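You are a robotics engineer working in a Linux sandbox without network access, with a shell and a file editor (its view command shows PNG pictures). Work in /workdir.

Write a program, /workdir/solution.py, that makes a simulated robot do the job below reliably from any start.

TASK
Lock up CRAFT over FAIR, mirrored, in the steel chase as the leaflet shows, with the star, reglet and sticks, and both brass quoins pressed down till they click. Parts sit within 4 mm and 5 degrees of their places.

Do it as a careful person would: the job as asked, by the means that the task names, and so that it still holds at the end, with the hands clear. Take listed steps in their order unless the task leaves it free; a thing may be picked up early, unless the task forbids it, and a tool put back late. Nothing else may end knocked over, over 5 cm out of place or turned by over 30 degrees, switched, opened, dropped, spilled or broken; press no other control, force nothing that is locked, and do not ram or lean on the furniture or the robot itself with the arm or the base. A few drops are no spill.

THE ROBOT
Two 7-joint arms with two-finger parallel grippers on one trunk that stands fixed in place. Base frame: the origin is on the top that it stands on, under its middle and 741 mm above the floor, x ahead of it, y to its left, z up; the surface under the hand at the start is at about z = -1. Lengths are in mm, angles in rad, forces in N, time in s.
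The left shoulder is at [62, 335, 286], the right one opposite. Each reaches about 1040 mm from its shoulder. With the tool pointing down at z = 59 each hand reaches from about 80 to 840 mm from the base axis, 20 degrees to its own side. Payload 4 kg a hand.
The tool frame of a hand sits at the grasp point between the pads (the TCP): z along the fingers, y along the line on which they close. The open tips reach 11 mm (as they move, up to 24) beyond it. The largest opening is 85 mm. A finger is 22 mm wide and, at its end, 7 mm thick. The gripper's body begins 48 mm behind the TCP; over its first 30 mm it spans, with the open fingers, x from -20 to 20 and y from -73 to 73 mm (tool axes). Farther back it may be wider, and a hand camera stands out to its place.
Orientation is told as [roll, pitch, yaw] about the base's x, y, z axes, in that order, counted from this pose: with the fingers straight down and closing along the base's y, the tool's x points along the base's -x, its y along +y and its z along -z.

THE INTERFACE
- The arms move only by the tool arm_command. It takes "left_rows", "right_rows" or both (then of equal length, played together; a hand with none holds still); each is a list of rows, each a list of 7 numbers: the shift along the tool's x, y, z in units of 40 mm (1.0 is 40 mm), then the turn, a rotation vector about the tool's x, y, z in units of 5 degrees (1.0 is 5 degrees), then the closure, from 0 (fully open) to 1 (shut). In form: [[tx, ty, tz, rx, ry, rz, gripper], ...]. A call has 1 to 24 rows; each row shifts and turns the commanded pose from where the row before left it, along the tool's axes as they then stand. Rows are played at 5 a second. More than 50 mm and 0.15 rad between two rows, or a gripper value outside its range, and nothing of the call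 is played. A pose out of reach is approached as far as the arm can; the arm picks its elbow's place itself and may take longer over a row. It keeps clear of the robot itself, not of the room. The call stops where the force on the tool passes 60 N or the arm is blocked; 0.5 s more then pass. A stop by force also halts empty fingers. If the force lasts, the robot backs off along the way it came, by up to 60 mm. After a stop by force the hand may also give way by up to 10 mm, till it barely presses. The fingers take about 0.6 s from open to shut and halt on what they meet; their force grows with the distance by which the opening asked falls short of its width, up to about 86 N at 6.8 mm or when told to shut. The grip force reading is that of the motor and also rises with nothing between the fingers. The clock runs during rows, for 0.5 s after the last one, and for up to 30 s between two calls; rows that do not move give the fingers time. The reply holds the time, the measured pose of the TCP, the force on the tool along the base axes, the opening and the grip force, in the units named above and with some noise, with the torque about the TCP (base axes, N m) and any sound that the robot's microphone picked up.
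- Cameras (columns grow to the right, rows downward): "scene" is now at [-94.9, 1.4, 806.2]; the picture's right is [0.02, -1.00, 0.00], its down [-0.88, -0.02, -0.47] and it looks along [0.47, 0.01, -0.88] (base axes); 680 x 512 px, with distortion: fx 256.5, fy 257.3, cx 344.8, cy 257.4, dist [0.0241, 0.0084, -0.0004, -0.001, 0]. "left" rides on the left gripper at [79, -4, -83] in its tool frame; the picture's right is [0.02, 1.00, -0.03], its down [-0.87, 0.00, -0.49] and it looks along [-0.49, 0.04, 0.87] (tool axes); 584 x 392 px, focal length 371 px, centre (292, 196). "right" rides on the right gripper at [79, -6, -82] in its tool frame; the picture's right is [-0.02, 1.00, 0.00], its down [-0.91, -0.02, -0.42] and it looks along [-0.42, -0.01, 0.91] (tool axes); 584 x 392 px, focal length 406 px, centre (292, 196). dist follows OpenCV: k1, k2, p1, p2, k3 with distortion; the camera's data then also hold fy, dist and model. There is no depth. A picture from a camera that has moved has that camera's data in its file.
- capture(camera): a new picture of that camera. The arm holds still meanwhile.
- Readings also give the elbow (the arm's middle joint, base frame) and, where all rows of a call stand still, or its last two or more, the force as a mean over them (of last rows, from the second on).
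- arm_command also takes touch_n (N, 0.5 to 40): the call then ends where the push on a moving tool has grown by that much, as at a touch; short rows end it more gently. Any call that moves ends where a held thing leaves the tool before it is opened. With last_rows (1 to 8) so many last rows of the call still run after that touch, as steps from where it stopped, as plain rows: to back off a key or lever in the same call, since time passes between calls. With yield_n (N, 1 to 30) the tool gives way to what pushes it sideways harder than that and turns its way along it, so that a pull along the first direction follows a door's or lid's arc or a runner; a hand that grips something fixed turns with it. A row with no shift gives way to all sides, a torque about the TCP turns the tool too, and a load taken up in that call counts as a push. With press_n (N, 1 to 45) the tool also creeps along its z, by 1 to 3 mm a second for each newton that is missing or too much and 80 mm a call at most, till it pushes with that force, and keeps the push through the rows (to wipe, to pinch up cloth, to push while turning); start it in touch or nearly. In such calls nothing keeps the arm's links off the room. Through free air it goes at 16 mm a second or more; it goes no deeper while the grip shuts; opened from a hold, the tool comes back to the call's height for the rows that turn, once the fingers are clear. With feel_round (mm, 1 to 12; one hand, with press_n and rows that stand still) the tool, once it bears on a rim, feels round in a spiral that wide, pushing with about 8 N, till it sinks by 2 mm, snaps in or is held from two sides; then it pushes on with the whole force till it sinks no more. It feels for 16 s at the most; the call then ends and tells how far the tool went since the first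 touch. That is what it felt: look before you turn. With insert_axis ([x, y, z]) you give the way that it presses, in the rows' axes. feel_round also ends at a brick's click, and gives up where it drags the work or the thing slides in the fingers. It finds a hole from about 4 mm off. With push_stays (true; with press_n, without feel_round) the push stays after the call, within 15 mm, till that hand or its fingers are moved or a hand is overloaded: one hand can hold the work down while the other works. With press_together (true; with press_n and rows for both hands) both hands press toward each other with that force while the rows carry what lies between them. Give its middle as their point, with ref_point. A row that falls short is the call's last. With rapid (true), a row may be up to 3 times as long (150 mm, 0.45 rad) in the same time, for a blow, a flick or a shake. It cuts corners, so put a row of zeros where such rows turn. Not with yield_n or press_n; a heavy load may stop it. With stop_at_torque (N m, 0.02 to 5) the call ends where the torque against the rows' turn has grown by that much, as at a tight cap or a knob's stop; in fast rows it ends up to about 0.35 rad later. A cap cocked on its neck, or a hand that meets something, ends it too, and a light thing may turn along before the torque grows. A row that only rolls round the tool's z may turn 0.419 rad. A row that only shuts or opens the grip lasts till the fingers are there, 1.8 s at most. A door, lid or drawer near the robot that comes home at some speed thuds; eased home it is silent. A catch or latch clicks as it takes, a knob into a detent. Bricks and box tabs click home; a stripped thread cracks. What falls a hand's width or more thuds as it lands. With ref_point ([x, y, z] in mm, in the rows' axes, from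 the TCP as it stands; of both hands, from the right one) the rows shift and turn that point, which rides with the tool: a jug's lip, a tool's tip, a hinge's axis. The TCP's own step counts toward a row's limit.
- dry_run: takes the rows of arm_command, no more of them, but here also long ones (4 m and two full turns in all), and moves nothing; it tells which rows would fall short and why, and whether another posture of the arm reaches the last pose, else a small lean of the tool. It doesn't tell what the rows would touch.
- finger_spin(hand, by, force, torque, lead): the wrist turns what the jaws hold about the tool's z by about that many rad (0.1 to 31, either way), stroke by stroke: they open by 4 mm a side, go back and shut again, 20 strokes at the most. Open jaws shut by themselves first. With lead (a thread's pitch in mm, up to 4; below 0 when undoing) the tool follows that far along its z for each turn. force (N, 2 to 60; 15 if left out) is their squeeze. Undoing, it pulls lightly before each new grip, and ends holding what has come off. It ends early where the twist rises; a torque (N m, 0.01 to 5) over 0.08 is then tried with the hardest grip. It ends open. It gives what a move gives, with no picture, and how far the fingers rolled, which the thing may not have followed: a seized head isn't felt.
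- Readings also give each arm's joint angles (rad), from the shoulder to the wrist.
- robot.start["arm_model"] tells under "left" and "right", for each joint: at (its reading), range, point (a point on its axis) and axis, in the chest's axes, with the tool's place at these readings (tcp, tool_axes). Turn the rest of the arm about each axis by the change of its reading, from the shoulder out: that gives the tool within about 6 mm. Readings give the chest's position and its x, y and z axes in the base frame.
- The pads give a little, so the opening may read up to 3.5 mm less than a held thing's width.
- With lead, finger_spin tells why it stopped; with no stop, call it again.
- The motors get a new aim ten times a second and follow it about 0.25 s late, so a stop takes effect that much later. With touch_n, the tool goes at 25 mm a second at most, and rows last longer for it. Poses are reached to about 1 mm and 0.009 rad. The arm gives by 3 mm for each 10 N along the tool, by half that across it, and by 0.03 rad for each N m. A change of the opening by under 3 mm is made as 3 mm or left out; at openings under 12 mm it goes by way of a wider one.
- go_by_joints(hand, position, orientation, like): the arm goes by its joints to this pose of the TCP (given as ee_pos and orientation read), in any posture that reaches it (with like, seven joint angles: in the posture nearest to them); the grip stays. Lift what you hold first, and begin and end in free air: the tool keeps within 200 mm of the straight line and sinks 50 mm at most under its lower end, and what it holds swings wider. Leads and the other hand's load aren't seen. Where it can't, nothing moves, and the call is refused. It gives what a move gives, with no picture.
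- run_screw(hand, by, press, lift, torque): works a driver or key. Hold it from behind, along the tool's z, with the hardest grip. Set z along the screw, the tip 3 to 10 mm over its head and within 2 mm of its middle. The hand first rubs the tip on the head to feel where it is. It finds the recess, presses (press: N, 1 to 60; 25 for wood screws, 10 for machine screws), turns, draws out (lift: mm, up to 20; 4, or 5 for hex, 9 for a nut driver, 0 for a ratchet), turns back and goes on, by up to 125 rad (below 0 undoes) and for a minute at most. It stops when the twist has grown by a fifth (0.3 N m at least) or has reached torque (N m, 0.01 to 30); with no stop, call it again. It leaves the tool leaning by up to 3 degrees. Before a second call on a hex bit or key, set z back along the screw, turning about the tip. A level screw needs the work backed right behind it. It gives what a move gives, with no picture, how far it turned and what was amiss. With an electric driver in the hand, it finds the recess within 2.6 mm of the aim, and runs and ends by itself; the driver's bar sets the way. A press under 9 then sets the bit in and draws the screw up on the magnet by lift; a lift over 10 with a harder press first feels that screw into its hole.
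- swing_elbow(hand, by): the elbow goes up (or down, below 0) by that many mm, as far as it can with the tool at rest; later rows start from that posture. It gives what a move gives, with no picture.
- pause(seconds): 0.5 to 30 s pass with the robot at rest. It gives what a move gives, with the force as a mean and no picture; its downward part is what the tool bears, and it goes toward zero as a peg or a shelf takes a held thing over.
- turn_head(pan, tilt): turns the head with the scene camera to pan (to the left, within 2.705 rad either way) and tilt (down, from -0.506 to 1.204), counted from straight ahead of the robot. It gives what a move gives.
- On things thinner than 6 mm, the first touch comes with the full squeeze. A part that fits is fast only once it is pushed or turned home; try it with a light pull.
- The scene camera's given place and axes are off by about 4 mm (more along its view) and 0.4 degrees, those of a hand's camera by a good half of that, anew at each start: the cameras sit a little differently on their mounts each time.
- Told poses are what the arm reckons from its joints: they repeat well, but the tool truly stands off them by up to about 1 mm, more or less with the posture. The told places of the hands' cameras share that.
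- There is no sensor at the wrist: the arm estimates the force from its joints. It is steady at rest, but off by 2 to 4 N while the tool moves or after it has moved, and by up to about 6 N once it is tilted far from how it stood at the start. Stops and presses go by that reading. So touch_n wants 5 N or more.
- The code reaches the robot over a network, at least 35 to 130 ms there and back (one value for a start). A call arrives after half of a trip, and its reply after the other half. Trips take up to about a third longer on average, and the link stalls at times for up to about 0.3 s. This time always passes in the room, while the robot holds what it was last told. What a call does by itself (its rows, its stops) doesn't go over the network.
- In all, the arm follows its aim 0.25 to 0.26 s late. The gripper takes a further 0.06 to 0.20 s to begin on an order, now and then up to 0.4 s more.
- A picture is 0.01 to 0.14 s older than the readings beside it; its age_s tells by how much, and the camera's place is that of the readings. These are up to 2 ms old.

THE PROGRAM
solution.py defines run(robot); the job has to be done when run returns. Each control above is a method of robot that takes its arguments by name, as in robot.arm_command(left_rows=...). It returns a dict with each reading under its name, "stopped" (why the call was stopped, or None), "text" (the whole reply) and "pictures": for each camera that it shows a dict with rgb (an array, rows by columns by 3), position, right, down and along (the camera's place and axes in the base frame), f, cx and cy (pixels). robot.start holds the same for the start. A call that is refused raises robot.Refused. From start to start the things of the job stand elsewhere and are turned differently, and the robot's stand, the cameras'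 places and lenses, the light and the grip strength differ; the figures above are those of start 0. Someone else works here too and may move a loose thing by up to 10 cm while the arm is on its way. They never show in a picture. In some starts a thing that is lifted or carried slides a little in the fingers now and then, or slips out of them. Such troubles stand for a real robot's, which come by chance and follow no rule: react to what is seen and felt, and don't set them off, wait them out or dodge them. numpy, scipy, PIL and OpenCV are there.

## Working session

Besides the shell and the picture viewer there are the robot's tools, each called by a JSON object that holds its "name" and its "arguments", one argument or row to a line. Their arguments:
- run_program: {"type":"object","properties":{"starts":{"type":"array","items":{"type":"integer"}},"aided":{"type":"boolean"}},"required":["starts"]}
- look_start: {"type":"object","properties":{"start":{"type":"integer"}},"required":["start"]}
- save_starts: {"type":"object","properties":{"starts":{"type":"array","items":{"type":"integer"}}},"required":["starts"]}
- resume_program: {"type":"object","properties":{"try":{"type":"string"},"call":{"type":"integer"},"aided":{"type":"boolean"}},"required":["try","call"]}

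Start 0 reads:
clock: 0.0
left_ee_pos: [542.9, 6.2, 322.2]
left_orientation: [0.001, 0.002, 0.002]
left_wrist_force: [0.0, 0.0, 0.0]
left_torque: [0.0, 0.0, 0.0]
left_finger_gap: 85.1
left_grip_force: 0.1
left_joint angles: [0.463, 0.716, -0.335, 0.799, 0.218, 1.655, 2.44]
left_elbow: [308.0, 213.0, 605.0]
right_ee_pos: [459.3, -377.9, 239.3]
right_orientation: [0.002, 0.0, -0.002]
right_wrist_force: [0.0, 0.0, 0.0]
right_torque: [0.0, 0.0, 0.0]
right_finger_gap: 85.1
right_grip_force: 0.1
right_joint angles: [0.684, 0.459, 1.166, 1.768, -0.45, 1.218, -2.536]
right_elbow: [214.1, -216.0, 661.1]
chest position: [-0.1, 0.2, 285.7]
chest axes: [[1.0, 0.0004, 0.0], [-0.0004, 1.0, 0.0], [0.0, 0.0, 1.0]]
head pan, tilt: [0.021, 1.079]
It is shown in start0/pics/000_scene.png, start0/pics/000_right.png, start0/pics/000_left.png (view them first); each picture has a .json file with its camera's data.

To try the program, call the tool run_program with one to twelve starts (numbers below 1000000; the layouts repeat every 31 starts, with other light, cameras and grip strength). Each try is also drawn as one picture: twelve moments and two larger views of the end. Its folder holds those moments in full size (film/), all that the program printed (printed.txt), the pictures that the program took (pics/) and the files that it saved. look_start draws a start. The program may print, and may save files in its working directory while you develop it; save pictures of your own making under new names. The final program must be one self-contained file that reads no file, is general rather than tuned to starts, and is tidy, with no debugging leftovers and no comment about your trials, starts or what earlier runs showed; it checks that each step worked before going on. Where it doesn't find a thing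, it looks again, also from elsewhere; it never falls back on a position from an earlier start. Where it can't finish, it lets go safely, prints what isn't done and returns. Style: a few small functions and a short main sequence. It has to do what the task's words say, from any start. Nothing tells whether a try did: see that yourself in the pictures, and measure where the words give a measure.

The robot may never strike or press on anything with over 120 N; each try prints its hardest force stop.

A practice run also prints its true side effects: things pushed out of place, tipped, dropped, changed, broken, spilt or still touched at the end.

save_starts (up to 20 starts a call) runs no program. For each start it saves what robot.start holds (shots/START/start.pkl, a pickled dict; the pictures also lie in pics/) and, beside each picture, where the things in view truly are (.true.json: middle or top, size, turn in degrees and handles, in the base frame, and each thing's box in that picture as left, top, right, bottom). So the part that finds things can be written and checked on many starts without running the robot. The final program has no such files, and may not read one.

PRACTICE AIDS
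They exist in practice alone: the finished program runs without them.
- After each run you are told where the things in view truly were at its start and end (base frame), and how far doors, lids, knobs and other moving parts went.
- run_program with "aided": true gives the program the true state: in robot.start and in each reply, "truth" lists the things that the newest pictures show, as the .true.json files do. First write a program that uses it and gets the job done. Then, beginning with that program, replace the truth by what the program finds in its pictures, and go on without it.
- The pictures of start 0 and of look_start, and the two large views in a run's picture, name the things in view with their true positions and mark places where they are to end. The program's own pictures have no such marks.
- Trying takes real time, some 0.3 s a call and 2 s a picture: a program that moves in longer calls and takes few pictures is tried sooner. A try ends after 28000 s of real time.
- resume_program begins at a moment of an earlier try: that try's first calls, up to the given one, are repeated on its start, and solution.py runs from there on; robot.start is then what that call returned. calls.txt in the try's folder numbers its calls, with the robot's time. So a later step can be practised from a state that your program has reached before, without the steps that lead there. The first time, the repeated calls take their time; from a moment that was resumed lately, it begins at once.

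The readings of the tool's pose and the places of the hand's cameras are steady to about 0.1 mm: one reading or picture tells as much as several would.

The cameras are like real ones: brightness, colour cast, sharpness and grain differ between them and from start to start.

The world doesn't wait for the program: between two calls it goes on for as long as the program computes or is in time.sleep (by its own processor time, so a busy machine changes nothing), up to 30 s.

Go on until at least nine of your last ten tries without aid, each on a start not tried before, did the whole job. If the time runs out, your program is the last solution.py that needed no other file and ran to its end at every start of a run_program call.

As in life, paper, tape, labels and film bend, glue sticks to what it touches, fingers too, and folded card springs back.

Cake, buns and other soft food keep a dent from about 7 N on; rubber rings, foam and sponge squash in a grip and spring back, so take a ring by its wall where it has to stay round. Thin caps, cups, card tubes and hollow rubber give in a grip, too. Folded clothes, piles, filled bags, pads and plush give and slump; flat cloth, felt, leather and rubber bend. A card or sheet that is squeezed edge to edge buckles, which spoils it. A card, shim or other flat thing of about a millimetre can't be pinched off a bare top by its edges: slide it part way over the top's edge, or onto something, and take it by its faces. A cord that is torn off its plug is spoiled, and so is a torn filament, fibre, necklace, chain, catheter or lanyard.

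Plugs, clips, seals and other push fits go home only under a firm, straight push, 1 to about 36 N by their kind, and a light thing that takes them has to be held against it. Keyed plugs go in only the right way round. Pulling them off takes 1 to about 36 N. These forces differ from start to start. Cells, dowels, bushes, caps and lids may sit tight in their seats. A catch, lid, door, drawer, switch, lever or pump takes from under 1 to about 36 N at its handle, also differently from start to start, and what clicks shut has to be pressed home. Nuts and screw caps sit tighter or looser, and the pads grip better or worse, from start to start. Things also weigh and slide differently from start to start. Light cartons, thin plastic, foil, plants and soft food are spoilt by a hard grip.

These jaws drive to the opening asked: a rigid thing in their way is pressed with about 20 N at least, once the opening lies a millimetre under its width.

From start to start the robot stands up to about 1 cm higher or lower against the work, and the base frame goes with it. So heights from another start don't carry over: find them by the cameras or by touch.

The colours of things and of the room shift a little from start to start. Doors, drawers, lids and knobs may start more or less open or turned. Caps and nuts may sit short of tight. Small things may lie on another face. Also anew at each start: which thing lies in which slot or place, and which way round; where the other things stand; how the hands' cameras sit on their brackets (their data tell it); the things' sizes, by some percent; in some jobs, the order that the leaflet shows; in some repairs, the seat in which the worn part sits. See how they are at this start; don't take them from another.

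```bash
cd /workdir; ls -laR . | head -50; cat start0/pics/*.json; nproc; python3 -c "import cv2, scipy, numpy; print(cv2.__version__, scipy.__version__, numpy.__version__)"
```

```text
.:
total 16
drwxr-xr-x  4 agent agent 4096 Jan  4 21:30 .
drwxr-xr-x 22 root  root  4096 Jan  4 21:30 ..
drwxr-xr-x  2 agent agent 4096 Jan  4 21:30 pics
drwxr-xr-x  3 agent agent 4096 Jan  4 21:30 start0

./pics:
total 8
drwxr-xr-x 2 agent agent 4096 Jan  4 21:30 .
drwxr-xr-x 4 agent agent 4096 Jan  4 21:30 ..

./start0:
total 12
drwxr-xr-x 3 agent agent 4096 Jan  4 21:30 .
drwxr-xr-x 4 agent agent 4096 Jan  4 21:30 ..
drwxr-xr-x 2 agent agent 4096 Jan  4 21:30 pics

./start0/pics:
total 1204
drwxr-xr-x 2 agent agent   4096 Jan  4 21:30 .
drwxr-xr-x 3 agent agent   4096 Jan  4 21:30 ..
-rw-r--r-- 1 agent agent    193 Jan  1  1970 000_left.json
-rw-r--r-- 1 agent agent 404384 Jan  1  1970 000_left.png
-rw-r--r-- 1 agent agent    196 Jan  1  1970 000_right.json
-rw-r--r-- 1 agent agent 330638 Jan  1  1970 000_right.png
-rw-r--r-- 1 agent agent    270 Jan  1  1970 000_scene.json
-rw-r--r-- 1 agent agent 473993 Jan  1  1970 000_scene.png
{"position": [463.6, 1.5, 405.2], "right": [-0.0184, 0.9992, 0.0345], "down": [0.8736, -0.0008, 0.4867], "along": [0.4864, 0.0391, -0.8729], "f": 371.0, "cx": 292.0, "cy": 196.0, "age_s": 0.05}{"position": [380.0, -384.5, 321.1], "right": [0.0217, 0.9998, 0.0005], "down": [0.907, -0.0199, 0.4206], "along": [0.4205, -0.0088, -0.9072], "f": 405.5, "cx": 292.0, "cy": 196.0, "age_s": 0.036}{"position": [-94.9, 1.4, 806.2], "right": [0.022, -0.9998, 0.0], "down": [-0.8811, -0.0193, -0.4725], "along": [0.4724, 0.0104, -0.8813], "f": 256.5, "cx": 344.8, "cy": 257.4, "fy": 257.3, "dist": [0.0241, 0.0084, -0.0004, -0.001, 0], "model": "radial", "age_s": 0.053}2
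4.12.0 1.16.1 2.3.5
```

View /workdir/start0/pics/000_scene.png

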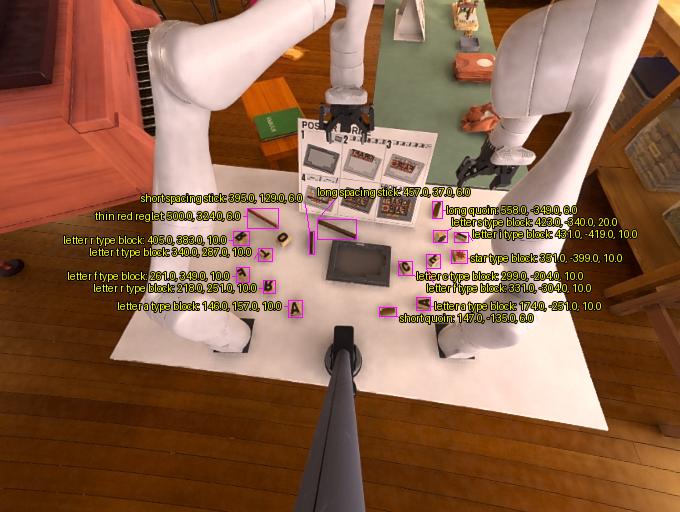

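View /workdir/start0/pics/000_right.png

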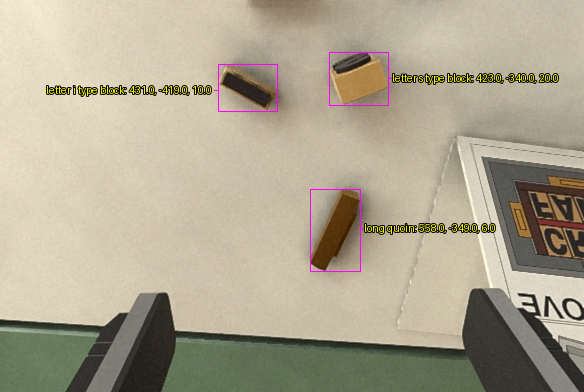

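View /workdir/start0/pics/000_left.png

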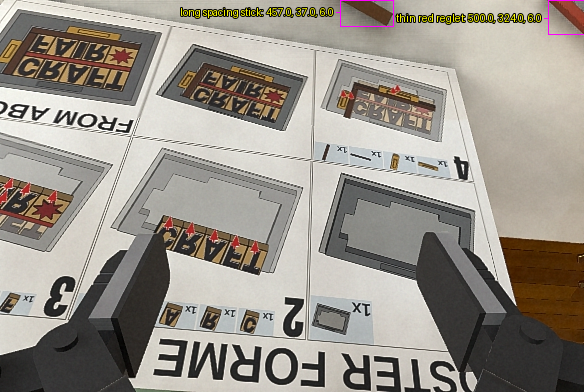

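{"name": "save_starts", "arguments": {
  "starts": [0,1,2,3,4,5,6,7,8,9,10,11,12,13,14,15,16,17,18,19]
}}

```text
shots/0: start.pkl, pics/000_scene.true.json, pics/000_right.true.json, pics/000_left.true.json
shots/1: start.pkl, pics/000_scene.true.json, pics/000_right.true.json, pics/000_left.true.json
shots/2: start.pkl, pics/000_scene.true.json, pics/000_right.true.json, pics/000_left.true.json
shots/3: start.pkl, pics/000_scene.true.json, pics/000_right.true.json, pics/000_left.true.json
shots/4: start.pkl, pics/000_scene.true.json, pics/000_right.true.json, pics/000_left.true.json
shots/5: start.pkl, pics/000_scene.true.json, pics/000_right.true.json, pics/000_left.true.json
shots/6: start.pkl, pics/000_scene.true.json, pics/000_right.true.json, pics/000_left.true.json
shots/7: start.pkl, pics/000_scene.true.json, pics/000_right.true.json, pics/000_left.true.json
shots/8: start.pkl, pics/000_scene.true.json, pics/000_right.true.json, pics/000_left.true.json
shots/9: start.pkl, pics/000_scene.true.json, pics/000_right.true.json, pics/000_left.true.json
shots/10: start.pkl, pics/000_scene.true.json, pics/000_right.true.json, pics/000_left.true.json
shots/11: start.pkl, pics/000_scene.true.json, pics/000_right.true.json, pics/000_left.true.json
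shots/12: start.pkl, pics/000_scene.true.json, pics/000_right.true.json, pics/000_left.true.json
shots/13: start.pkl, pics/000_scene.true.json, pics/000_right.true.json, pics/000_left.true.json
shots/14: start.pkl, pics/000_scene.true.json, pics/000_right.true.json, pics/000_left.true.json
shots/15: start.pkl, pics/000_scene.true.json, pics/000_right.true.json, pics/000_left.true.json
shots/16: start.pkl, pics/000_scene.true.json, pics/000_right.true.json, pics/000_left.true.json
shots/17: start.pkl, pics/000_scene.true.json, pics/000_right.true.json, pics/000_left.true.json
shots/18: start.pkl, pics/000_scene.true.json, pics/000_right.true.json, pics/000_left.true.json
shots/19: start.pkl, pics/000_scene.true.json, pics/000_right.true.json, pics/000_left.true.json
```

{"name": "look_start", "arguments": {
  "start": 1
}}

```text
clock: 0.0
left_ee_pos: [500.6, 211.0, 240.7]
left_orientation: [0.0, 0.001, 0.0]
left_wrist_force: [0.0, 0.0, 0.0]
left_torque: [0.0, 0.0, 0.0]
left_finger_gap: 85.2
left_grip_force: 0.0
left_joint angles: [-0.22, 0.518, -0.754, 1.541, 0.368, 1.229, 2.55]
left_elbow: [258.1, 381.8, 654.0]
right_ee_pos: [442.6, -124.4, 270.2]
right_orientation: [0.002, 0.0, 0.0]
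right_wrist_force: [0.0, 0.0, 0.0]
right_torque: [0.0, 0.0, 0.0]
right_finger_gap: 85.2
right_grip_force: 0.1
right_joint angles: [0.075, 0.396, -0.597, 1.559, 0.229, 1.257, 2.435]
right_elbow: [219.1, -324.0, 675.0]
chest position: [0.0, -0.0, 285.8]
chest axes: [[1.0, 0.0001, 0.0], [-0.0001, 1.0, 0.0], [0.0, 0.0, 1.0]]
head pan, tilt: [0.199, 1.066]
pictures: runs/002_start1/pics/000_scene.png, runs/002_start1/pics/000_right.png, runs/002_start1/pics/000_left.png
```

```bash
cd /workdir; ls shots/0/pics; cat shots/0/pics/000_scene.true.json; echo; cat shots/0/pics/000_right.true.json; python3 -c "
import pickle
d=pickle.load(open('shots/0/start.pkl','rb'))
for k,v in d.items():
    if k!='pictures': print(k,':',v)
print({k:{a:(b if a!='rgb' else b.shape) for a,b in v.items()} for k,v in d['pictures'].items()})
"
```

```text
000_left.json
000_left.png
000_left.true.json
000_right.json
000_right.png
000_right.true.json
000_scene.json
000_scene.png
000_scene.true.json
{"time_s": 0.0, "things": [{"name": "letter c type block", "centre": [299.0, -204.0, 10.0], "size": [28.0, 40.0, 22.0], "yaw": 114.0, "tilt": 0, "foot_top_z": [-1.0, 21.0], "box": [398, 261, 412, 275]}, {"name": "letter r type block", "centre": [405.0, 383.0, 10.0], "size": [31.0, 40.0, 22.0], "yaw": 50.0, "tilt": 0, "foot_top_z": [-1.0, 21.0], "box": [233, 231, 249, 245]}, {"name": "letter a type block", "centre": [174.0, -251.0, 10.0], "size": [33.0, 40.0, 22.0], "yaw": -5.0, "tilt": 0, "foot_top_z": [-1.0, 21.0], "box": [416, 297, 430, 310]}, {"name": "letter f type block", "centre": [331.0, -304.0, 10.0], "size": [25.0, 40.0, 22.0], "yaw": 42.0, "tilt": 0, "foot_top_z": [-1.0, 21.0], "box": [426, 254, 440, 268]}, {"name": "letter t type block", "centre": [340.0, 287.0, 10.0], "size": [27.0, 40.0, 22.0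], "yaw": 140.0, "tilt": 0, "foot_top_z": [-1.0, 21.0], "box": [258, 248, 272, 261]}, {"name": "letter f type block", "centre": [261.0, 349.0, 10.0], "size": [25.0, 40.0, 22.0], "yaw": -54.0, "tilt": 0, "foot_top_z": [-1.0, 21.0], "box": [236, 267, 249, 282]}, {"name": "letter a type block", "centre": [146.0, 157.0, 10.0], "size": [33.0, 40.0, 22.0], "yaw": -76.0, "tilt": 0, "foot_top_z": [-1.0, 21.0], "box": [288, 300, 302, 317]}, {"name": "letter i type block", "centre": [431.0, -419.0, 10.0], "size": [15.0, 40.0, 22.0], "yaw": 150.0, "tilt": 0, "foot_top_z": [-1.0, 21.0], "box": [454, 232, 468, 242]}, {"name": "letter r type block", "centre": [218.0, 251.0, 10.0], "size": [31.0, 40.0, 22.0], "yaw": 94.0, "tilt": 0, "foot_top_z": [-1.0, 21.0], "box": [263, 280, 275, 293]}, {"name": "star type block", "centre": [351.0, -399.0, 10.0], "size": [40.0, 40.0, 22.0], "yaw": 4.0, "tilt": 0, "foot_top_z": [-1.0, 21.0], "box": [451, 250, 467, 263]}, {"name": "thin red reglet", "centre": [500.0, 324.0, 6.0], "size": [146.0, 8.0, 15.0], "yaw": -122.0, "tilt": 0, "foot_top_z": [-1.0, 14.0], "box": [247, 208, 278, 228]}, {"name": "short spacing stick", "centre": [395.0, 129.0, 6.0], "size": [90.0, 12.0, 15.0], "yaw": 4.0, "tilt": 0, "foot_top_z": [-1.0, 14.0], "box": [309, 231, 314, 254]}, {"name": "long spacing stick", "centre": [457.0, 37.0, 6.0], "size": [158.0, 12.0, 15.0], "yaw": -115.0, "tilt": 0, "foot_top_z": [-1.0, 14.0], "box": [317, 219, 356, 239]}, {"name": "short quoin", "centre": [147.0, -135.0, 6.0], "size": [15.0, 48.0, 21.0], "yaw": -164.0, "tilt": 90, "foot_top_z": [-1.0, 14.0], "box": [379, 307, 396, 316]}, {"name": "long quoin", "centre": [558.0, -349.0, 6.0], "size": [76.0, 15.0, 21.0], "yaw": 159.0, "tilt": 90, "foot_top_z": [-1.0, 14.0], "box": [432, 201, 442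, 218]}, {"name": "letter s type block", "centre": [423.0, -340.0, 20.0], "size": [32.0, 43.0, 23.0], "yaw": -69.0, "tilt": 90, "foot_top_z": [-1.0, 42.0], "box": [433, 230, 447, 242]}]}
{"time_s": 0.0, "things": [{"name": "letter c type block", "centre": [299.0, -204.0, 10.0], "size": [28.0, 40.0, 22.0], "yaw": 114.0, "tilt": 0, "foot_top_z": [-1.0, 21.0]}, {"name": "letter r type block", "centre": [405.0, 383.0, 10.0], "size": [31.0, 40.0, 22.0], "yaw": 50.0, "tilt": 0, "foot_top_z": [-1.0, 21.0]}, {"name": "letter a type block", "centre": [174.0, -251.0, 10.0], "size": [33.0, 40.0, 22.0], "yaw": -5.0, "tilt": 0, "foot_top_z": [-1.0, 21.0]}, {"name": "letter f type block", "centre": [331.0, -304.0, 10.0], "size": [25.0, 40.0, 22.0], "yaw": 42.0, "tilt": 0, "foot_top_z": [-1.0, 21.0]}, {"name": "letter t type block", "centre": [340.0, 287.0, 10.0], "size": [27.0, 40.0, 22.0], "yaw": 140.0, "tilt": 0, "foot_top_z": [-1.0, 21.0]}, {"name": "letter f type block", "centre": [261.0, 349.0, 10.0], "size": [25.0, 40.0, 22.0], "yaw": -54.0, "tilt": 0, "foot_top_z": [-1.0, 21.0]}, {"name": "letter a type block", "centre": [146.0, 157.0, 10.0], "size": [33.0, 40.0, 22.0], "yaw": -76.0, "tilt": 0, "foot_top_z": [-1.0, 21.0]}, {"name": "letter i type block", "centre": [431.0, -419.0, 10.0], "size": [15.0, 40.0, 22.0], "yaw": 150.0, "tilt": 0, "foot_top_z": [-1.0, 21.0], "box": [218, 64, 277, 111]}, {"name": "letter r type block", "centre": [218.0, 251.0, 10.0], "size": [31.0, 40.0, 22.0], "yaw": 94.0, "tilt": 0, "foot_top_z": [-1.0, 21.0]}, {"name": "star type block", "centre": [351.0, -399.0, 10.0], "size": [40.0, 40.0, 22.0], "yaw": 4.0, "tilt": 0, "foot_top_z": [-1.0, 21.0]}, {"name": "thin red reglet", "centre": [500.0, 324.0, 6.0], "size": [146.0, 8.0, 15.0], "yaw": -122.0, "tilt":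 0, "foot_top_z": [-1.0, 14.0]}, {"name": "short spacing stick", "centre": [395.0, 129.0, 6.0], "size": [90.0, 12.0, 15.0], "yaw": 4.0, "tilt": 0, "foot_top_z": [-1.0, 14.0]}, {"name": "long spacing stick", "centre": [457.0, 37.0, 6.0], "size": [158.0, 12.0, 15.0], "yaw": -115.0, "tilt": 0, "foot_top_z": [-1.0, 14.0]}, {"name": "short quoin", "centre": [147.0, -135.0, 6.0], "size": [15.0, 48.0, 21.0], "yaw": -164.0, "tilt": 90, "foot_top_z": [-1.0, 14.0]}, {"name": "long quoin", "centre": [558.0, -349.0, 6.0], "size": [76.0, 15.0, 21.0], "yaw": 159.0, "tilt": 90, "foot_top_z": [-1.0, 14.0], "box": [310, 189, 360, 271]}, {"name": "letter s type block", "centre": [423.0, -340.0, 20.0], "size": [32.0, 43.0, 23.0], "yaw": -69.0, "tilt": 90, "foot_top_z": [-1.0, 42.0], "box": [329, 52, 388, 105]}]}stopped : None
text : clock: 0.0
left_ee_pos: [542.9, 6.2, 322.2]
left_orientation: [0.001, 0.002, 0.002]
left_wrist_force: [0.0, 0.0, 0.0]
left_torque: [0.0, 0.0, 0.0]
left_finger_gap: 85.1
left_grip_force: 0.1
left_joint angles: [0.463, 0.716, -0.335, 0.799, 0.218, 1.655, 2.44]
left_elbow: [308.0, 213.0, 605.0]
right_ee_pos: [459.3, -377.9, 239.3]
right_orientation: [0.002, 0.0, -0.002]
right_wrist_force: [0.0, 0.0, 0.0]
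right_torque: [0.0, 0.0, 0.0]
right_finger_gap: 85.1
right_grip_force: 0.1
right_joint angles: [0.684, 0.459, 1.166, 1.768, -0.45, 1.218, -2.536]
right_elbow: [214.1, -216.0, 661.1]
chest position: [-0.1, 0.2, 285.7]
chest axes: [[1.0, 0.0004, 0.0], [-0.0004, 1.0, 0.0], [0.0, 0.0, 1.0]]
head pan, tilt: [0.021, 1.079]
clock : 0.0
left_ee_pos : [542.9, 6.2, 322.2]
left_orientation : [0.001, 0.002, 0.002]
left_wrist_force : [0.0, 0.0, 0.0]
left_torque : [0.0, 0.0, 0.0]
left_finger_gap : 85.1
left_grip_force : 0.1
left_joint angles : [0.463, 0.716, -0.335, 0.799, 0.218, 1.655, 2.44]
left_elbow : [308.0, 213.0, 605.0]
right_ee_pos : [459.3, -377.9, 239.3]
right_orientation : [0.002, 0.0, -0.002]
right_wrist_force : [0.0, 0.0, 0.0]
right_torque : [0.0, 0.0, 0.0]
right_finger_gap : 85.1
right_grip_force : 0.1
right_joint angles : [0.684, 0.459, 1.166, 1.768, -0.45, 1.218, -2.536]
right_elbow : [214.1, -216.0, 661.1]
chest position : [-0.1, 0.2, 285.7]
chest axes : [[1.0, 0.0004, 0.0], [-0.0004, 1.0, 0.0], [0.0, 0.0, 1.0]]
head pan, tilt : [0.021, 1.079]
arm_model : {'left': {'at': [0.46321, 0.71593, -0.33423, 0.79866, 0.21869, 1.65492, 2.4398], 'range': [[-3.05433, 3.05433], [-2.19911, 2.19911], [-3.05433, 3.05433], [0.03491, 2.53073], [-3.05433, 3.05433], [-2.04204, 2.04204], [-3.05433, 3.05433]], 'point': [[60.0, 330.0, -128.3], [62.4, 334.8, 0.0], [188.8, 278.8, 158.8], [308.2, 212.4, 318.9], [462.8, 73.7, 337.3], [543.3, 5.5, 346.0], [543.1, 5.6, 178.6]], 'axis': [[0.0, 0.0, -1.0], [0.4468, 0.8946, 0.0], [0.5872, -0.2933, 0.7545], [0.6436, 0.7345, -0.2154], [0.7614, -0.6431, 0.0821], [0.6452, 0.764, 0.0008], [-0.0009, 0.0018, -1.0]], 'slides': [False, False, False, False, False, False, False], 'tcp': [542.9, 5.9, 36.5], 'tool_axes': [[-1.0, -0.0005, 0.0009], [-0.0005, 1.0,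 0.0018], [-0.0009, 0.0018, -1.0]]}, 'right': {'at': [0.68417, 0.45867, 1.16675, 1.76837, -0.45064, 1.21824, -2.53544], 'range': [[-3.05433, 3.05433], [-2.19911, 2.19911], [-3.05433, 3.05433], [0.03491, 2.53073], [-3.05433, 3.05433], [-2.04204, 2.04204], [-3.05433, 3.05433]], 'point': [[60.0, -330.0, -128.3], [63.4, -334.2, 0.0], [139.6, -280.2, 188.7], [214.3, -216.1, 374.7], [377.3, -322.4, 299.9], [459.0, -378.9, 263.1], [459.1, -378.4, 95.7]], 'axis': [[0.0, 0.0, 1.0], [-0.632, 0.775, 0.0], [-0.3431, -0.2798, -0.8966], [0.3904, 0.8257, -0.4071], [-0.7703, 0.5352, 0.3467], [0.571, 0.8209, 0.0015], [0.0004, -0.0021, 1.0]], 'slides': [False, False, False, False, False, False, False], 'tcp': [459.0, -378.1, -46.4], 'tool_axes': [[-1.0, 0.0016, 0.0004], [0.0016, 1.0, 0.0021], [-0.0004, 0.0021, -1.0]]}}
{'scene': {'position': array([-94.9,   1.4, 806.2]), 'right': array([ 0.022 , -0.9998,  0.    ]), 'down': array([-0.8811, -0.0193, -0.4725]), 'along': array([ 0.4724,  0.0104, -0.8813]), 'f': 256.5, 'cx': 344.8, 'cy': 257.4, 'fy': 257.3, 'dist': array([ 0.0241,  0.0084, -0.0004, -0.001 ,  0.    ]), 'model': 'radial', 'age_s': 0.053, 'rgb': (512, 680, 3)}, 'right': {'position': array([ 380. , -384.5,  321.1]), 'right': array([2.170e-02, 9.998e-01, 5.000e-04]), 'down': array([ 0.907 , -0.0199,  0.4206]), 'along': array([ 0.4205, -0.0088, -0.9072]), 'f': 405.5, 'cx': 292.0, 'cy': 196.0, 'age_s': 0.036, 'rgb': (392, 584, 3)}, 'left': {'position': array([463.6,   1.5, 405.2]), 'right': array([-0.0184,  0.9992,  0.0345]), 'down': array([ 8.736e-01, -8.000e-04,  4.867e-01]), 'along': array([ 0.4864,  0.0391, -0.8729]), 'f': 371.0, 'cx': 292.0, 'cy': 196.0, 'age_s': 0.05, 'rgb': (392, 584, 3)}}
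```

View /workdir/runs/002_start1/pics/000_scene.png

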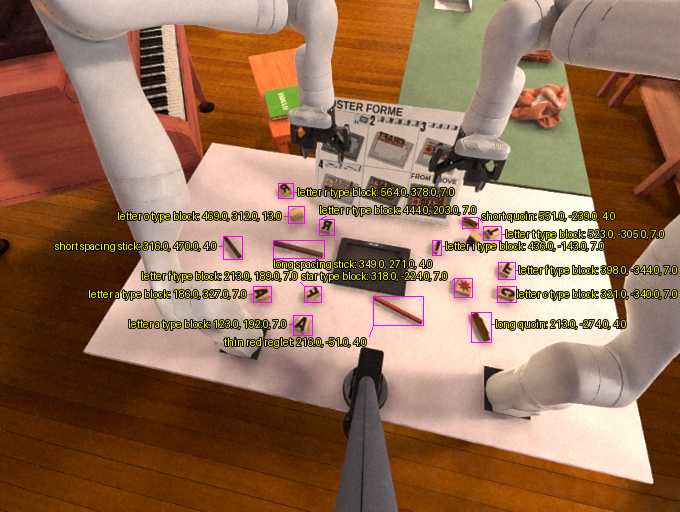

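{"name": "save_starts", "arguments": {
  "starts": [20,21,22,23,24,25,26,27,28,29,30,31,32,33,34,35,36,37,38,39]
}}

```text
shots/20: start.pkl, pics/000_scene.true.json, pics/000_right.true.json, pics/000_left.true.json
shots/21: start.pkl, pics/000_scene.true.json, pics/000_right.true.json, pics/000_left.true.json
shots/22: start.pkl, pics/000_scene.true.json, pics/000_right.true.json, pics/000_left.true.json
shots/23: start.pkl, pics/000_scene.true.json, pics/000_right.true.json, pics/000_left.true.json
shots/24: start.pkl, pics/000_scene.true.json, pics/000_right.true.json, pics/000_left.true.json
shots/25: start.pkl, pics/000_scene.true.json, pics/000_right.true.json, pics/000_left.true.json
shots/26: start.pkl, pics/000_scene.true.json, pics/000_right.true.json, pics/000_left.true.json
shots/27: start.pkl, pics/000_scene.true.json, pics/000_right.true.json, pics/000_left.true.json
shots/28: start.pkl, pics/000_scene.true.json, pics/000_right.true.json, pics/000_left.true.json
shots/29: start.pkl, pics/000_scene.true.json, pics/000_right.true.json, pics/000_left.true.json
shots/30: start.pkl, pics/000_scene.true.json, pics/000_right.true.json, pics/000_left.true.json
shots/31: start.pkl, pics/000_scene.true.json, pics/000_right.true.json, pics/000_left.true.json
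shots/32: start.pkl, pics/000_scene.true.json, pics/000_right.true.json, pics/000_left.true.json
shots/33: start.pkl, pics/000_scene.true.json, pics/000_right.true.json, pics/000_left.true.json
shots/34: start.pkl, pics/000_scene.true.json, pics/000_right.true.json, pics/000_left.true.json
shots/35: start.pkl, pics/000_scene.true.json, pics/000_right.true.json, pics/000_left.true.json
shots/36: start.pkl, pics/000_scene.true.json, pics/000_right.true.json, pics/000_left.true.json
shots/37: start.pkl, pics/000_scene.true.json, pics/000_right.true.json, pics/000_left.true.json
shots/38: start.pkl, pics/000_scene.true.json, pics/000_right.true.json, pics/000_left.true.json
shots/39: start.pkl, pics/000_scene.true.json, pics/000_right.true.json, pics/000_left.true.json
```

```bash
cd /workdir; cat > tab.py <<'E'
import json,sys
for s in range(int(sys.argv[1]),int(sys.argv[2])):
    T=json.load(open(f'shots/{s}/pics/000_scene.true.json'))['things']
    out=[]
    for t in T:
        n=t['name'].replace('letter ','').replace(' type block','').replace(' spacing stick','S').replace(' quoin','Q').replace('thin red ','')
        if t['tilt']!=0 or 'Q' in n or n not in ('c','r','a','f','t','i','star','reglet','shortS','longS'):
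            out.append(f"{n}:t{t['tilt']}h{t['foot_top_z'][1]-t['foot_top_z'][0]:.0f}")
    xs=[t['centre'][0] for t in T]; ys=[t['centre'][1] for t in T]
    print(s,len(T),T[0]['foot_top_z'][0],(min(xs),max(xs),min(ys),max(ys)),' '.join(out))
E
python3 tab.py 0 40; python3 - <<'E'
import json,collections
S=collections.defaultdict(set)
for s in range(40):
    for t in json.load(open(f'/workdir/shots/{s}/pics/000_scene.true.json'))['things']:
        S[t['name']].add(tuple(t['size']))
        if set(t)-{'name','centre','size','yaw','tilt','foot_top_z','box'}: print(t)
for k,v in S.items(): print(k,sorted(v))
E
```

```text
0 16 -1.0 (146.0, 558.0, -419.0, 383.0) shortQ:t90h15 longQ:t90h15 s:t90h43
1 16 -4.0 (123.0, 564.0, -344.0, 470.0) shortQ:t90h15 longQ:t90h15 o:t90h34
2 16 -2.0 (107.0, 524.0, -531.0, 240.0) shortQ:t90h17 longQ:t90h17 o:t0h23
3 16 -9.0 (114.0, 587.0, -558.0, 340.0) shortQ:t90h17 longQ:t90h17 o:t0h24
4 16 -6.0 (84.0, 982.0, -334.0, 217.0) shortQ:t90h16 longQ:t90h16 poster leaflet:t0h261
5 16 -5.0 (158.0, 617.0, -355.0, 436.0) shortQ:t90h16 longQ:t90h16 poster leaflet:t0h280
6 16 -9.0 (148.0, 898.0, -291.0, 236.0) shortQ:t90h16 longQ:t90h16 poster leaflet:t0h250
7 16 -4.0 (-36.0, 517.0, -301.0, 500.0) shortQ:t90h14 longQ:t90h14 poster leaflet:t0h248
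8 16 -9.0 (119.0, 604.0, -305.0, 576.0) shortQ:t90h17 longQ:t90h17 steel chase:t0h21 poster leaflet:t0h260
9 16 -2.0 (141.0, 510.0, -360.0, 427.0) shortQ:t90h15 longQ:t90h15 o:t0h23
10 16 -5.0 (145.0, 486.0, -394.0, 502.0) shortQ:t90h15 longQ:t90h15 o:t0h23
11 16 -7.0 (128.0, 633.0, -394.0, 528.0) shortQ:t90h16 longQ:t90h16 poster leaflet:t0h272 o:t90h41
12 16 -6.0 (73.0, 546.0, -411.0, 450.0) shortQ:t90h16 longQ:t90h16 poster leaflet:t0h280
13 16 -1.0 (98.0, 596.0, -297.0, 533.0) shortQ:t90h16 longQ:t90h16 poster leaflet:t0h285
14 16 -1.0 (126.0, 604.0, -413.0, 377.0) shortQ:t90h15 longQ:t90h15 s:t90h45
15 16 -2.0 (127.0, 496.0, -543.0, 294.0) shortQ:t90h15 longQ:t90h15 o:t90h34
16 16 -7.0 (57.0, 526.0, -397.0, 312.0) shortQ:t90h15 longQ:t90h15 poster leaflet:t0h257 steel chase:t0h19
17 16 -2.0 (115.0, 615.0, -364.0, 457.0) shortQ:t90h15 longQ:t90h15 poster leaflet:t0h264 o:t90h43
18 16 -4.0 (176.0, 635.0, -398.0, 426.0) shortQ:t90h15 longQ:t0h21 poster leaflet:t0h261
19 16 -4.0 (102.0, 586.0, -440.0, 419.0) shortQ:t90h15 longQ:t90h15 poster leaflet:t0h251
20 16 -9.0 (71.0, 506.0, -495.0, 356.0) shortQ:t90h17 longQ:t90h17 s:t90h45
21 16 -2.0 (87.0, 538.0, -323.0, 395.0) shortQ:t90h17 longQ:t90h17 steel chase:t0h21
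22 16 -1.0 (86.0, 607.0, -386.0, 369.0) shortQ:t90h15 longQ:t90h15 poster leaflet:t0h281 steel chase:t0h19
23 16 -8.0 (88.0, 568.0, -365.0, 393.0) shortQ:t90h15 longQ:t90h15 poster leaflet:t0h246 o:t90h44
24 16 0.0 (96.0, 560.0, -335.0, 478.0) shortQ:t90h15 longQ:t90h15 o:t0h22
25 16 0.0 (84.0, 590.0, -396.0, 413.0) shortQ:t90h15 longQ:t90h15 poster leaflet:t0h274
26 16 -8.0 (89.0, 587.0, -389.0, 390.0) shortQ:t90h17 longQ:t90h17 poster leaflet:t0h268
27 16 0.0 (109.0, 632.0, -349.0, 454.0) shortQ:t90h15 longQ:t90h15 poster leaflet:t0h257 steel chase:t0h18
28 16 -4.0 (97.0, 542.0, -380.0, 467.0) shortQ:t90h16 longQ:t90h16 s:t0h23
29 16 -10.0 (235.0, 613.0, -383.0, 422.0) shortQ:t90h16 longQ:t90h16 poster leaflet:t0h275
30 16 0.0 (167.0, 562.0, -482.0, 343.0) shortQ:t90h17 longQ:t90h17 s:t0h22
31 16 -1.0 (146.0, 606.0, -419.0, 383.0) shortQ:t90h15 longQ:t90h15 poster leaflet:t0h282
32 16 -4.0 (123.0, 564.0, -344.0, 470.0) shortQ:t90h15 longQ:t90h15 s:t90h41
33 16 -2.0 (107.0, 524.0, -531.0, 240.0) shortQ:t90h17 longQ:t90h17 o:t0h23 s:t0h23
34 16 -9.0 (114.0, 590.0, -558.0, 340.0) shortQ:t90h17 longQ:t90h17 poster leaflet:t0h254
35 16 -6.0 (84.0, 982.0, -334.0, 217.0) shortQ:t90h16 longQ:t90h16 poster leaflet:t0h261
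36 16 -5.0 (158.0, 617.0, -355.0, 436.0) shortQ:t90h16 longQ:t90h16 poster leaflet:t0h280
37 16 -9.0 (148.0, 898.0, -291.0, 236.0) shortQ:t90h16 longQ:t90h16 poster leaflet:t0h250
38 16 -4.0 (-36.0, 517.0, -301.0, 500.0) shortQ:t90h14 longQ:t90h14 poster leaflet:t0h248
39 16 -9.0 (119.0, 604.0, -305.0, 576.0) shortQ:t90h17 longQ:t90h17 steel chase:t0h21 poster leaflet:t0h260
letter c type block [(27.0, 39.0, 22.0), (28.0, 39.0, 22.0), (28.0, 40.0, 22.0), (28.0, 41.0, 22.0), (29.0, 41.0, 23.0), (29.0, 42.0, 23.0), (30.0, 42.0, 23.0), (30.0, 43.0, 23.0), (30.0, 43.0, 24.0), (31.0, 44.0, 24.0), (31.0, 45.0, 25.0), (32.0, 45.0, 25.0), (32.0, 46.0, 25.0)]
letter r type block [(30.0, 39.0, 22.0), (30.0, 40.0, 22.0), (31.0, 40.0, 22.0), (31.0, 41.0, 22.0), (32.0, 41.0, 23.0), (32.0, 42.0, 23.0), (33.0, 42.0, 23.0), (33.0, 43.0, 23.0), (33.0, 43.0, 24.0), (34.0, 44.0, 24.0), (34.0, 45.0, 25.0), (35.0, 45.0, 25.0), (35.0, 46.0, 25.0)]
letter a type block [(32.0, 39.0, 22.0), (32.0, 40.0, 22.0), (33.0, 40.0, 22.0), (33.0, 41.0, 22.0), (33.0, 41.0, 23.0), (34.0, 42.0, 23.0), (35.0, 42.0, 23.0), (35.0, 43.0, 23.0), (35.0, 43.0, 24.0), (36.0, 44.0, 24.0), (36.0, 45.0, 25.0), (37.0, 45.0, 25.0), (37.0, 46.0, 25.0)]
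letter f type block [(24.0, 39.0, 22.0), (25.0, 39.0, 22.0), (25.0, 40.0, 22.0), (25.0, 41.0, 22.0), (26.0, 41.0, 22.0), (26.0, 41.0, 23.0), (26.0, 42.0, 23.0), (27.0, 42.0, 23.0), (27.0, 43.0, 23.0), (27.0, 43.0, 24.0), (28.0, 44.0, 24.0), (28.0, 45.0, 25.0), (29.0, 46.0, 25.0)]
letter t type block [(26.0, 39.0, 22.0), (26.0, 40.0, 22.0), (27.0, 40.0, 22.0), (27.0, 41.0, 22.0), (27.0, 41.0, 23.0), (28.0, 42.0, 23.0), (28.0, 43.0, 23.0), (28.0, 43.0, 24.0), (29.0, 44.0, 24.0), (29.0, 45.0, 25.0), (30.0, 45.0, 25.0), (30.0, 46.0, 25.0)]
letter i type block [(14.0, 39.0, 22.0), (14.0, 40.0, 22.0), (15.0, 40.0, 22.0), (15.0, 41.0, 22.0), (15.0, 41.0, 23.0), (15.0, 42.0, 23.0), (15.0, 43.0, 23.0), (15.0, 43.0, 24.0), (16.0, 44.0, 24.0), (16.0, 45.0, 25.0), (16.0, 46.0, 25.0)]
star type block [(39.0, 39.0, 22.0), (40.0, 40.0, 22.0), (41.0, 41.0, 22.0), (41.0, 41.0, 23.0), (42.0, 42.0, 23.0), (43.0, 43.0, 23.0), (43.0, 43.0, 24.0), (44.0, 44.0, 24.0), (45.0, 45.0, 25.0), (46.0, 46.0, 25.0)]
thin red reglet [(141.0, 8.0, 15.0), (142.0, 8.0, 15.0), (143.0, 8.0, 15.0), (145.0, 8.0, 15.0), (146.0, 8.0, 15.0), (147.0, 8.0, 15.0), (148.0, 8.0, 16.0), (150.0, 8.0, 16.0), (153.0, 9.0, 16.0), (155.0, 9.0, 16.0), (158.0, 9.0, 17.0), (159.0, 9.0, 17.0), (160.0, 9.0, 17.0), (161.0, 9.0, 17.0), (162.0, 9.0, 17.0), (164.0, 9.0, 17.0), (165.0, 9.0, 17.0)]
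short spacing stick [(87.0, 12.0, 15.0), (88.0, 12.0, 15.0), (89.0, 12.0, 15.0), (90.0, 12.0, 15.0), (91.0, 12.0, 16.0), (93.0, 13.0, 16.0), (94.0, 13.0, 16.0), (95.0, 13.0, 16.0), (97.0, 13.0, 17.0), (98.0, 13.0, 17.0), (99.0, 13.0, 17.0), (100.0, 14.0, 17.0), (101.0, 14.0, 17.0), (102.0, 14.0, 17.0)]
long spacing stick [(153.0, 12.0, 15.0), (154.0, 12.0, 15.0), (155.0, 12.0, 15.0), (156.0, 12.0, 15.0), (157.0, 12.0, 15.0), (158.0, 12.0, 15.0), (159.0, 12.0, 15.0), (160.0, 12.0, 15.0), (161.0, 12.0, 16.0), (163.0, 13.0, 16.0), (166.0, 13.0, 16.0), (168.0, 13.0, 16.0), (172.0, 13.0, 17.0), (173.0, 13.0, 17.0), (174.0, 13.0, 17.0), (175.0, 13.0, 17.0), (176.0, 14.0, 17.0), (178.0, 14.0, 17.0), (179.0, 14.0, 17.0)]
short quoin [(15.0, 46.0, 21.0), (15.0, 47.0, 21.0), (15.0, 48.0, 21.0), (16.0, 49.0, 22.0), (16.0, 50.0, 22.0), (16.0, 51.0, 23.0), (17.0, 52.0, 23.0), (17.0, 53.0, 23.0), (17.0, 53.0, 24.0), (17.0, 54.0, 24.0)]
long quoin [(74.0, 15.0, 21.0), (75.0, 15.0, 21.0), (76.0, 15.0, 21.0), (77.0, 15.0, 21.0), (78.0, 16.0, 22.0), (79.0, 16.0, 22.0), (80.0, 16.0, 22.0), (81.0, 16.0, 23.0), (83.0, 17.0, 23.0), (84.0, 17.0, 23.0), (85.0, 17.0, 24.0), (86.0, 17.0, 24.0), (87.0, 17.0, 24.0)]
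letter s type block [(29.0, 40.0, 22.0), (29.0, 40.0, 23.0), (30.0, 41.0, 24.0), (30.0, 41.0, 25.0), (32.0, 43.0, 23.0), (33.0, 45.0, 22.0), (33.0, 45.0, 23.0)]
letter o type block [(34.0, 40.0, 24.0), (34.0, 40.0, 25.0), (35.0, 41.0, 23.0), (37.0, 43.0, 23.0), (37.0, 44.0, 24.0), (38.0, 45.0, 23.0)]
poster leaflet [(389.0, 178.0, 246.0), (393.0, 180.0, 248.0), (396.0, 181.0, 250.0), (398.0, 182.0, 251.0), (402.0, 184.0, 254.0), (406.0, 186.0, 256.0), (407.0, 187.0, 257.0), (413.0, 189.0, 261.0), (419.0, 192.0, 264.0), (424.0, 195.0, 268.0), (431.0, 197.0, 272.0), (434.0, 199.0, 274.0), (435.0, 200.0, 275.0), (443.0, 203.0, 280.0), (445.0, 204.0, 281.0), (447.0, 205.0, 282.0), (450.0, 206.0, 284.0)]
steel chase [(210.0, 156.0, 18.0), (211.0, 156.0, 19.0), (212.0, 157.0, 19.0), (238.0, 177.0, 21.0), (242.0, 179.0, 21.0)]
```

```bash
cd /workdir; mkdir -p tmp; cat > mont.py <<'E'
import sys,cv2,numpy as np
def mont(files,out,cols,scale=1.0,crop=None,labels=None):
    ims=[]
    for i,f in enumerate(files):
        im=cv2.imread(f) if isinstance(f,str) else f
        if crop: im=im[crop[1]:crop[3],crop[0]:crop[2]]
        im=cv2.resize(im,None,fx=scale,fy=scale,interpolation=cv2.INTER_CUBIC if scale>1 else cv2.INTER_AREA).copy()
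        lab=labels[i] if labels else (f[-40:] if isinstance(f,str) else str(i))
        cv2.putText(im,lab,(3,12),0,0.4,(0,255,0),1)
        ims.append(im)
    h=max(i.shape[0] for i in ims); w=max(i.shape[1] for i in ims)
    rows=(len(ims)+cols-1)//cols
    M=np.zeros((rows*h,cols*w,3),np.uint8)
    for i,im in enumerate(ims):
        M[i//cols*h:i//cols*h+im.shape[0],i%cols*w:i%cols*w+im.shape[1]]=im
    cv2.imwrite(out,M)
if __name__=='__main__':
    mont(sys.argv[4:],sys.argv[1],int(sys.argv[2]),float(sys.argv[3]))
E
python3 mont.py tmp/m.png 3 1 shots/{2,3,4,5,6,7,8,9,10}/pics/000_scene.png; python3 mont.py tmp/m2.png 3 1 shots/{2,3,4,5,6,7}/pics/000_{left,right}.png
```

```text
(no output)
```

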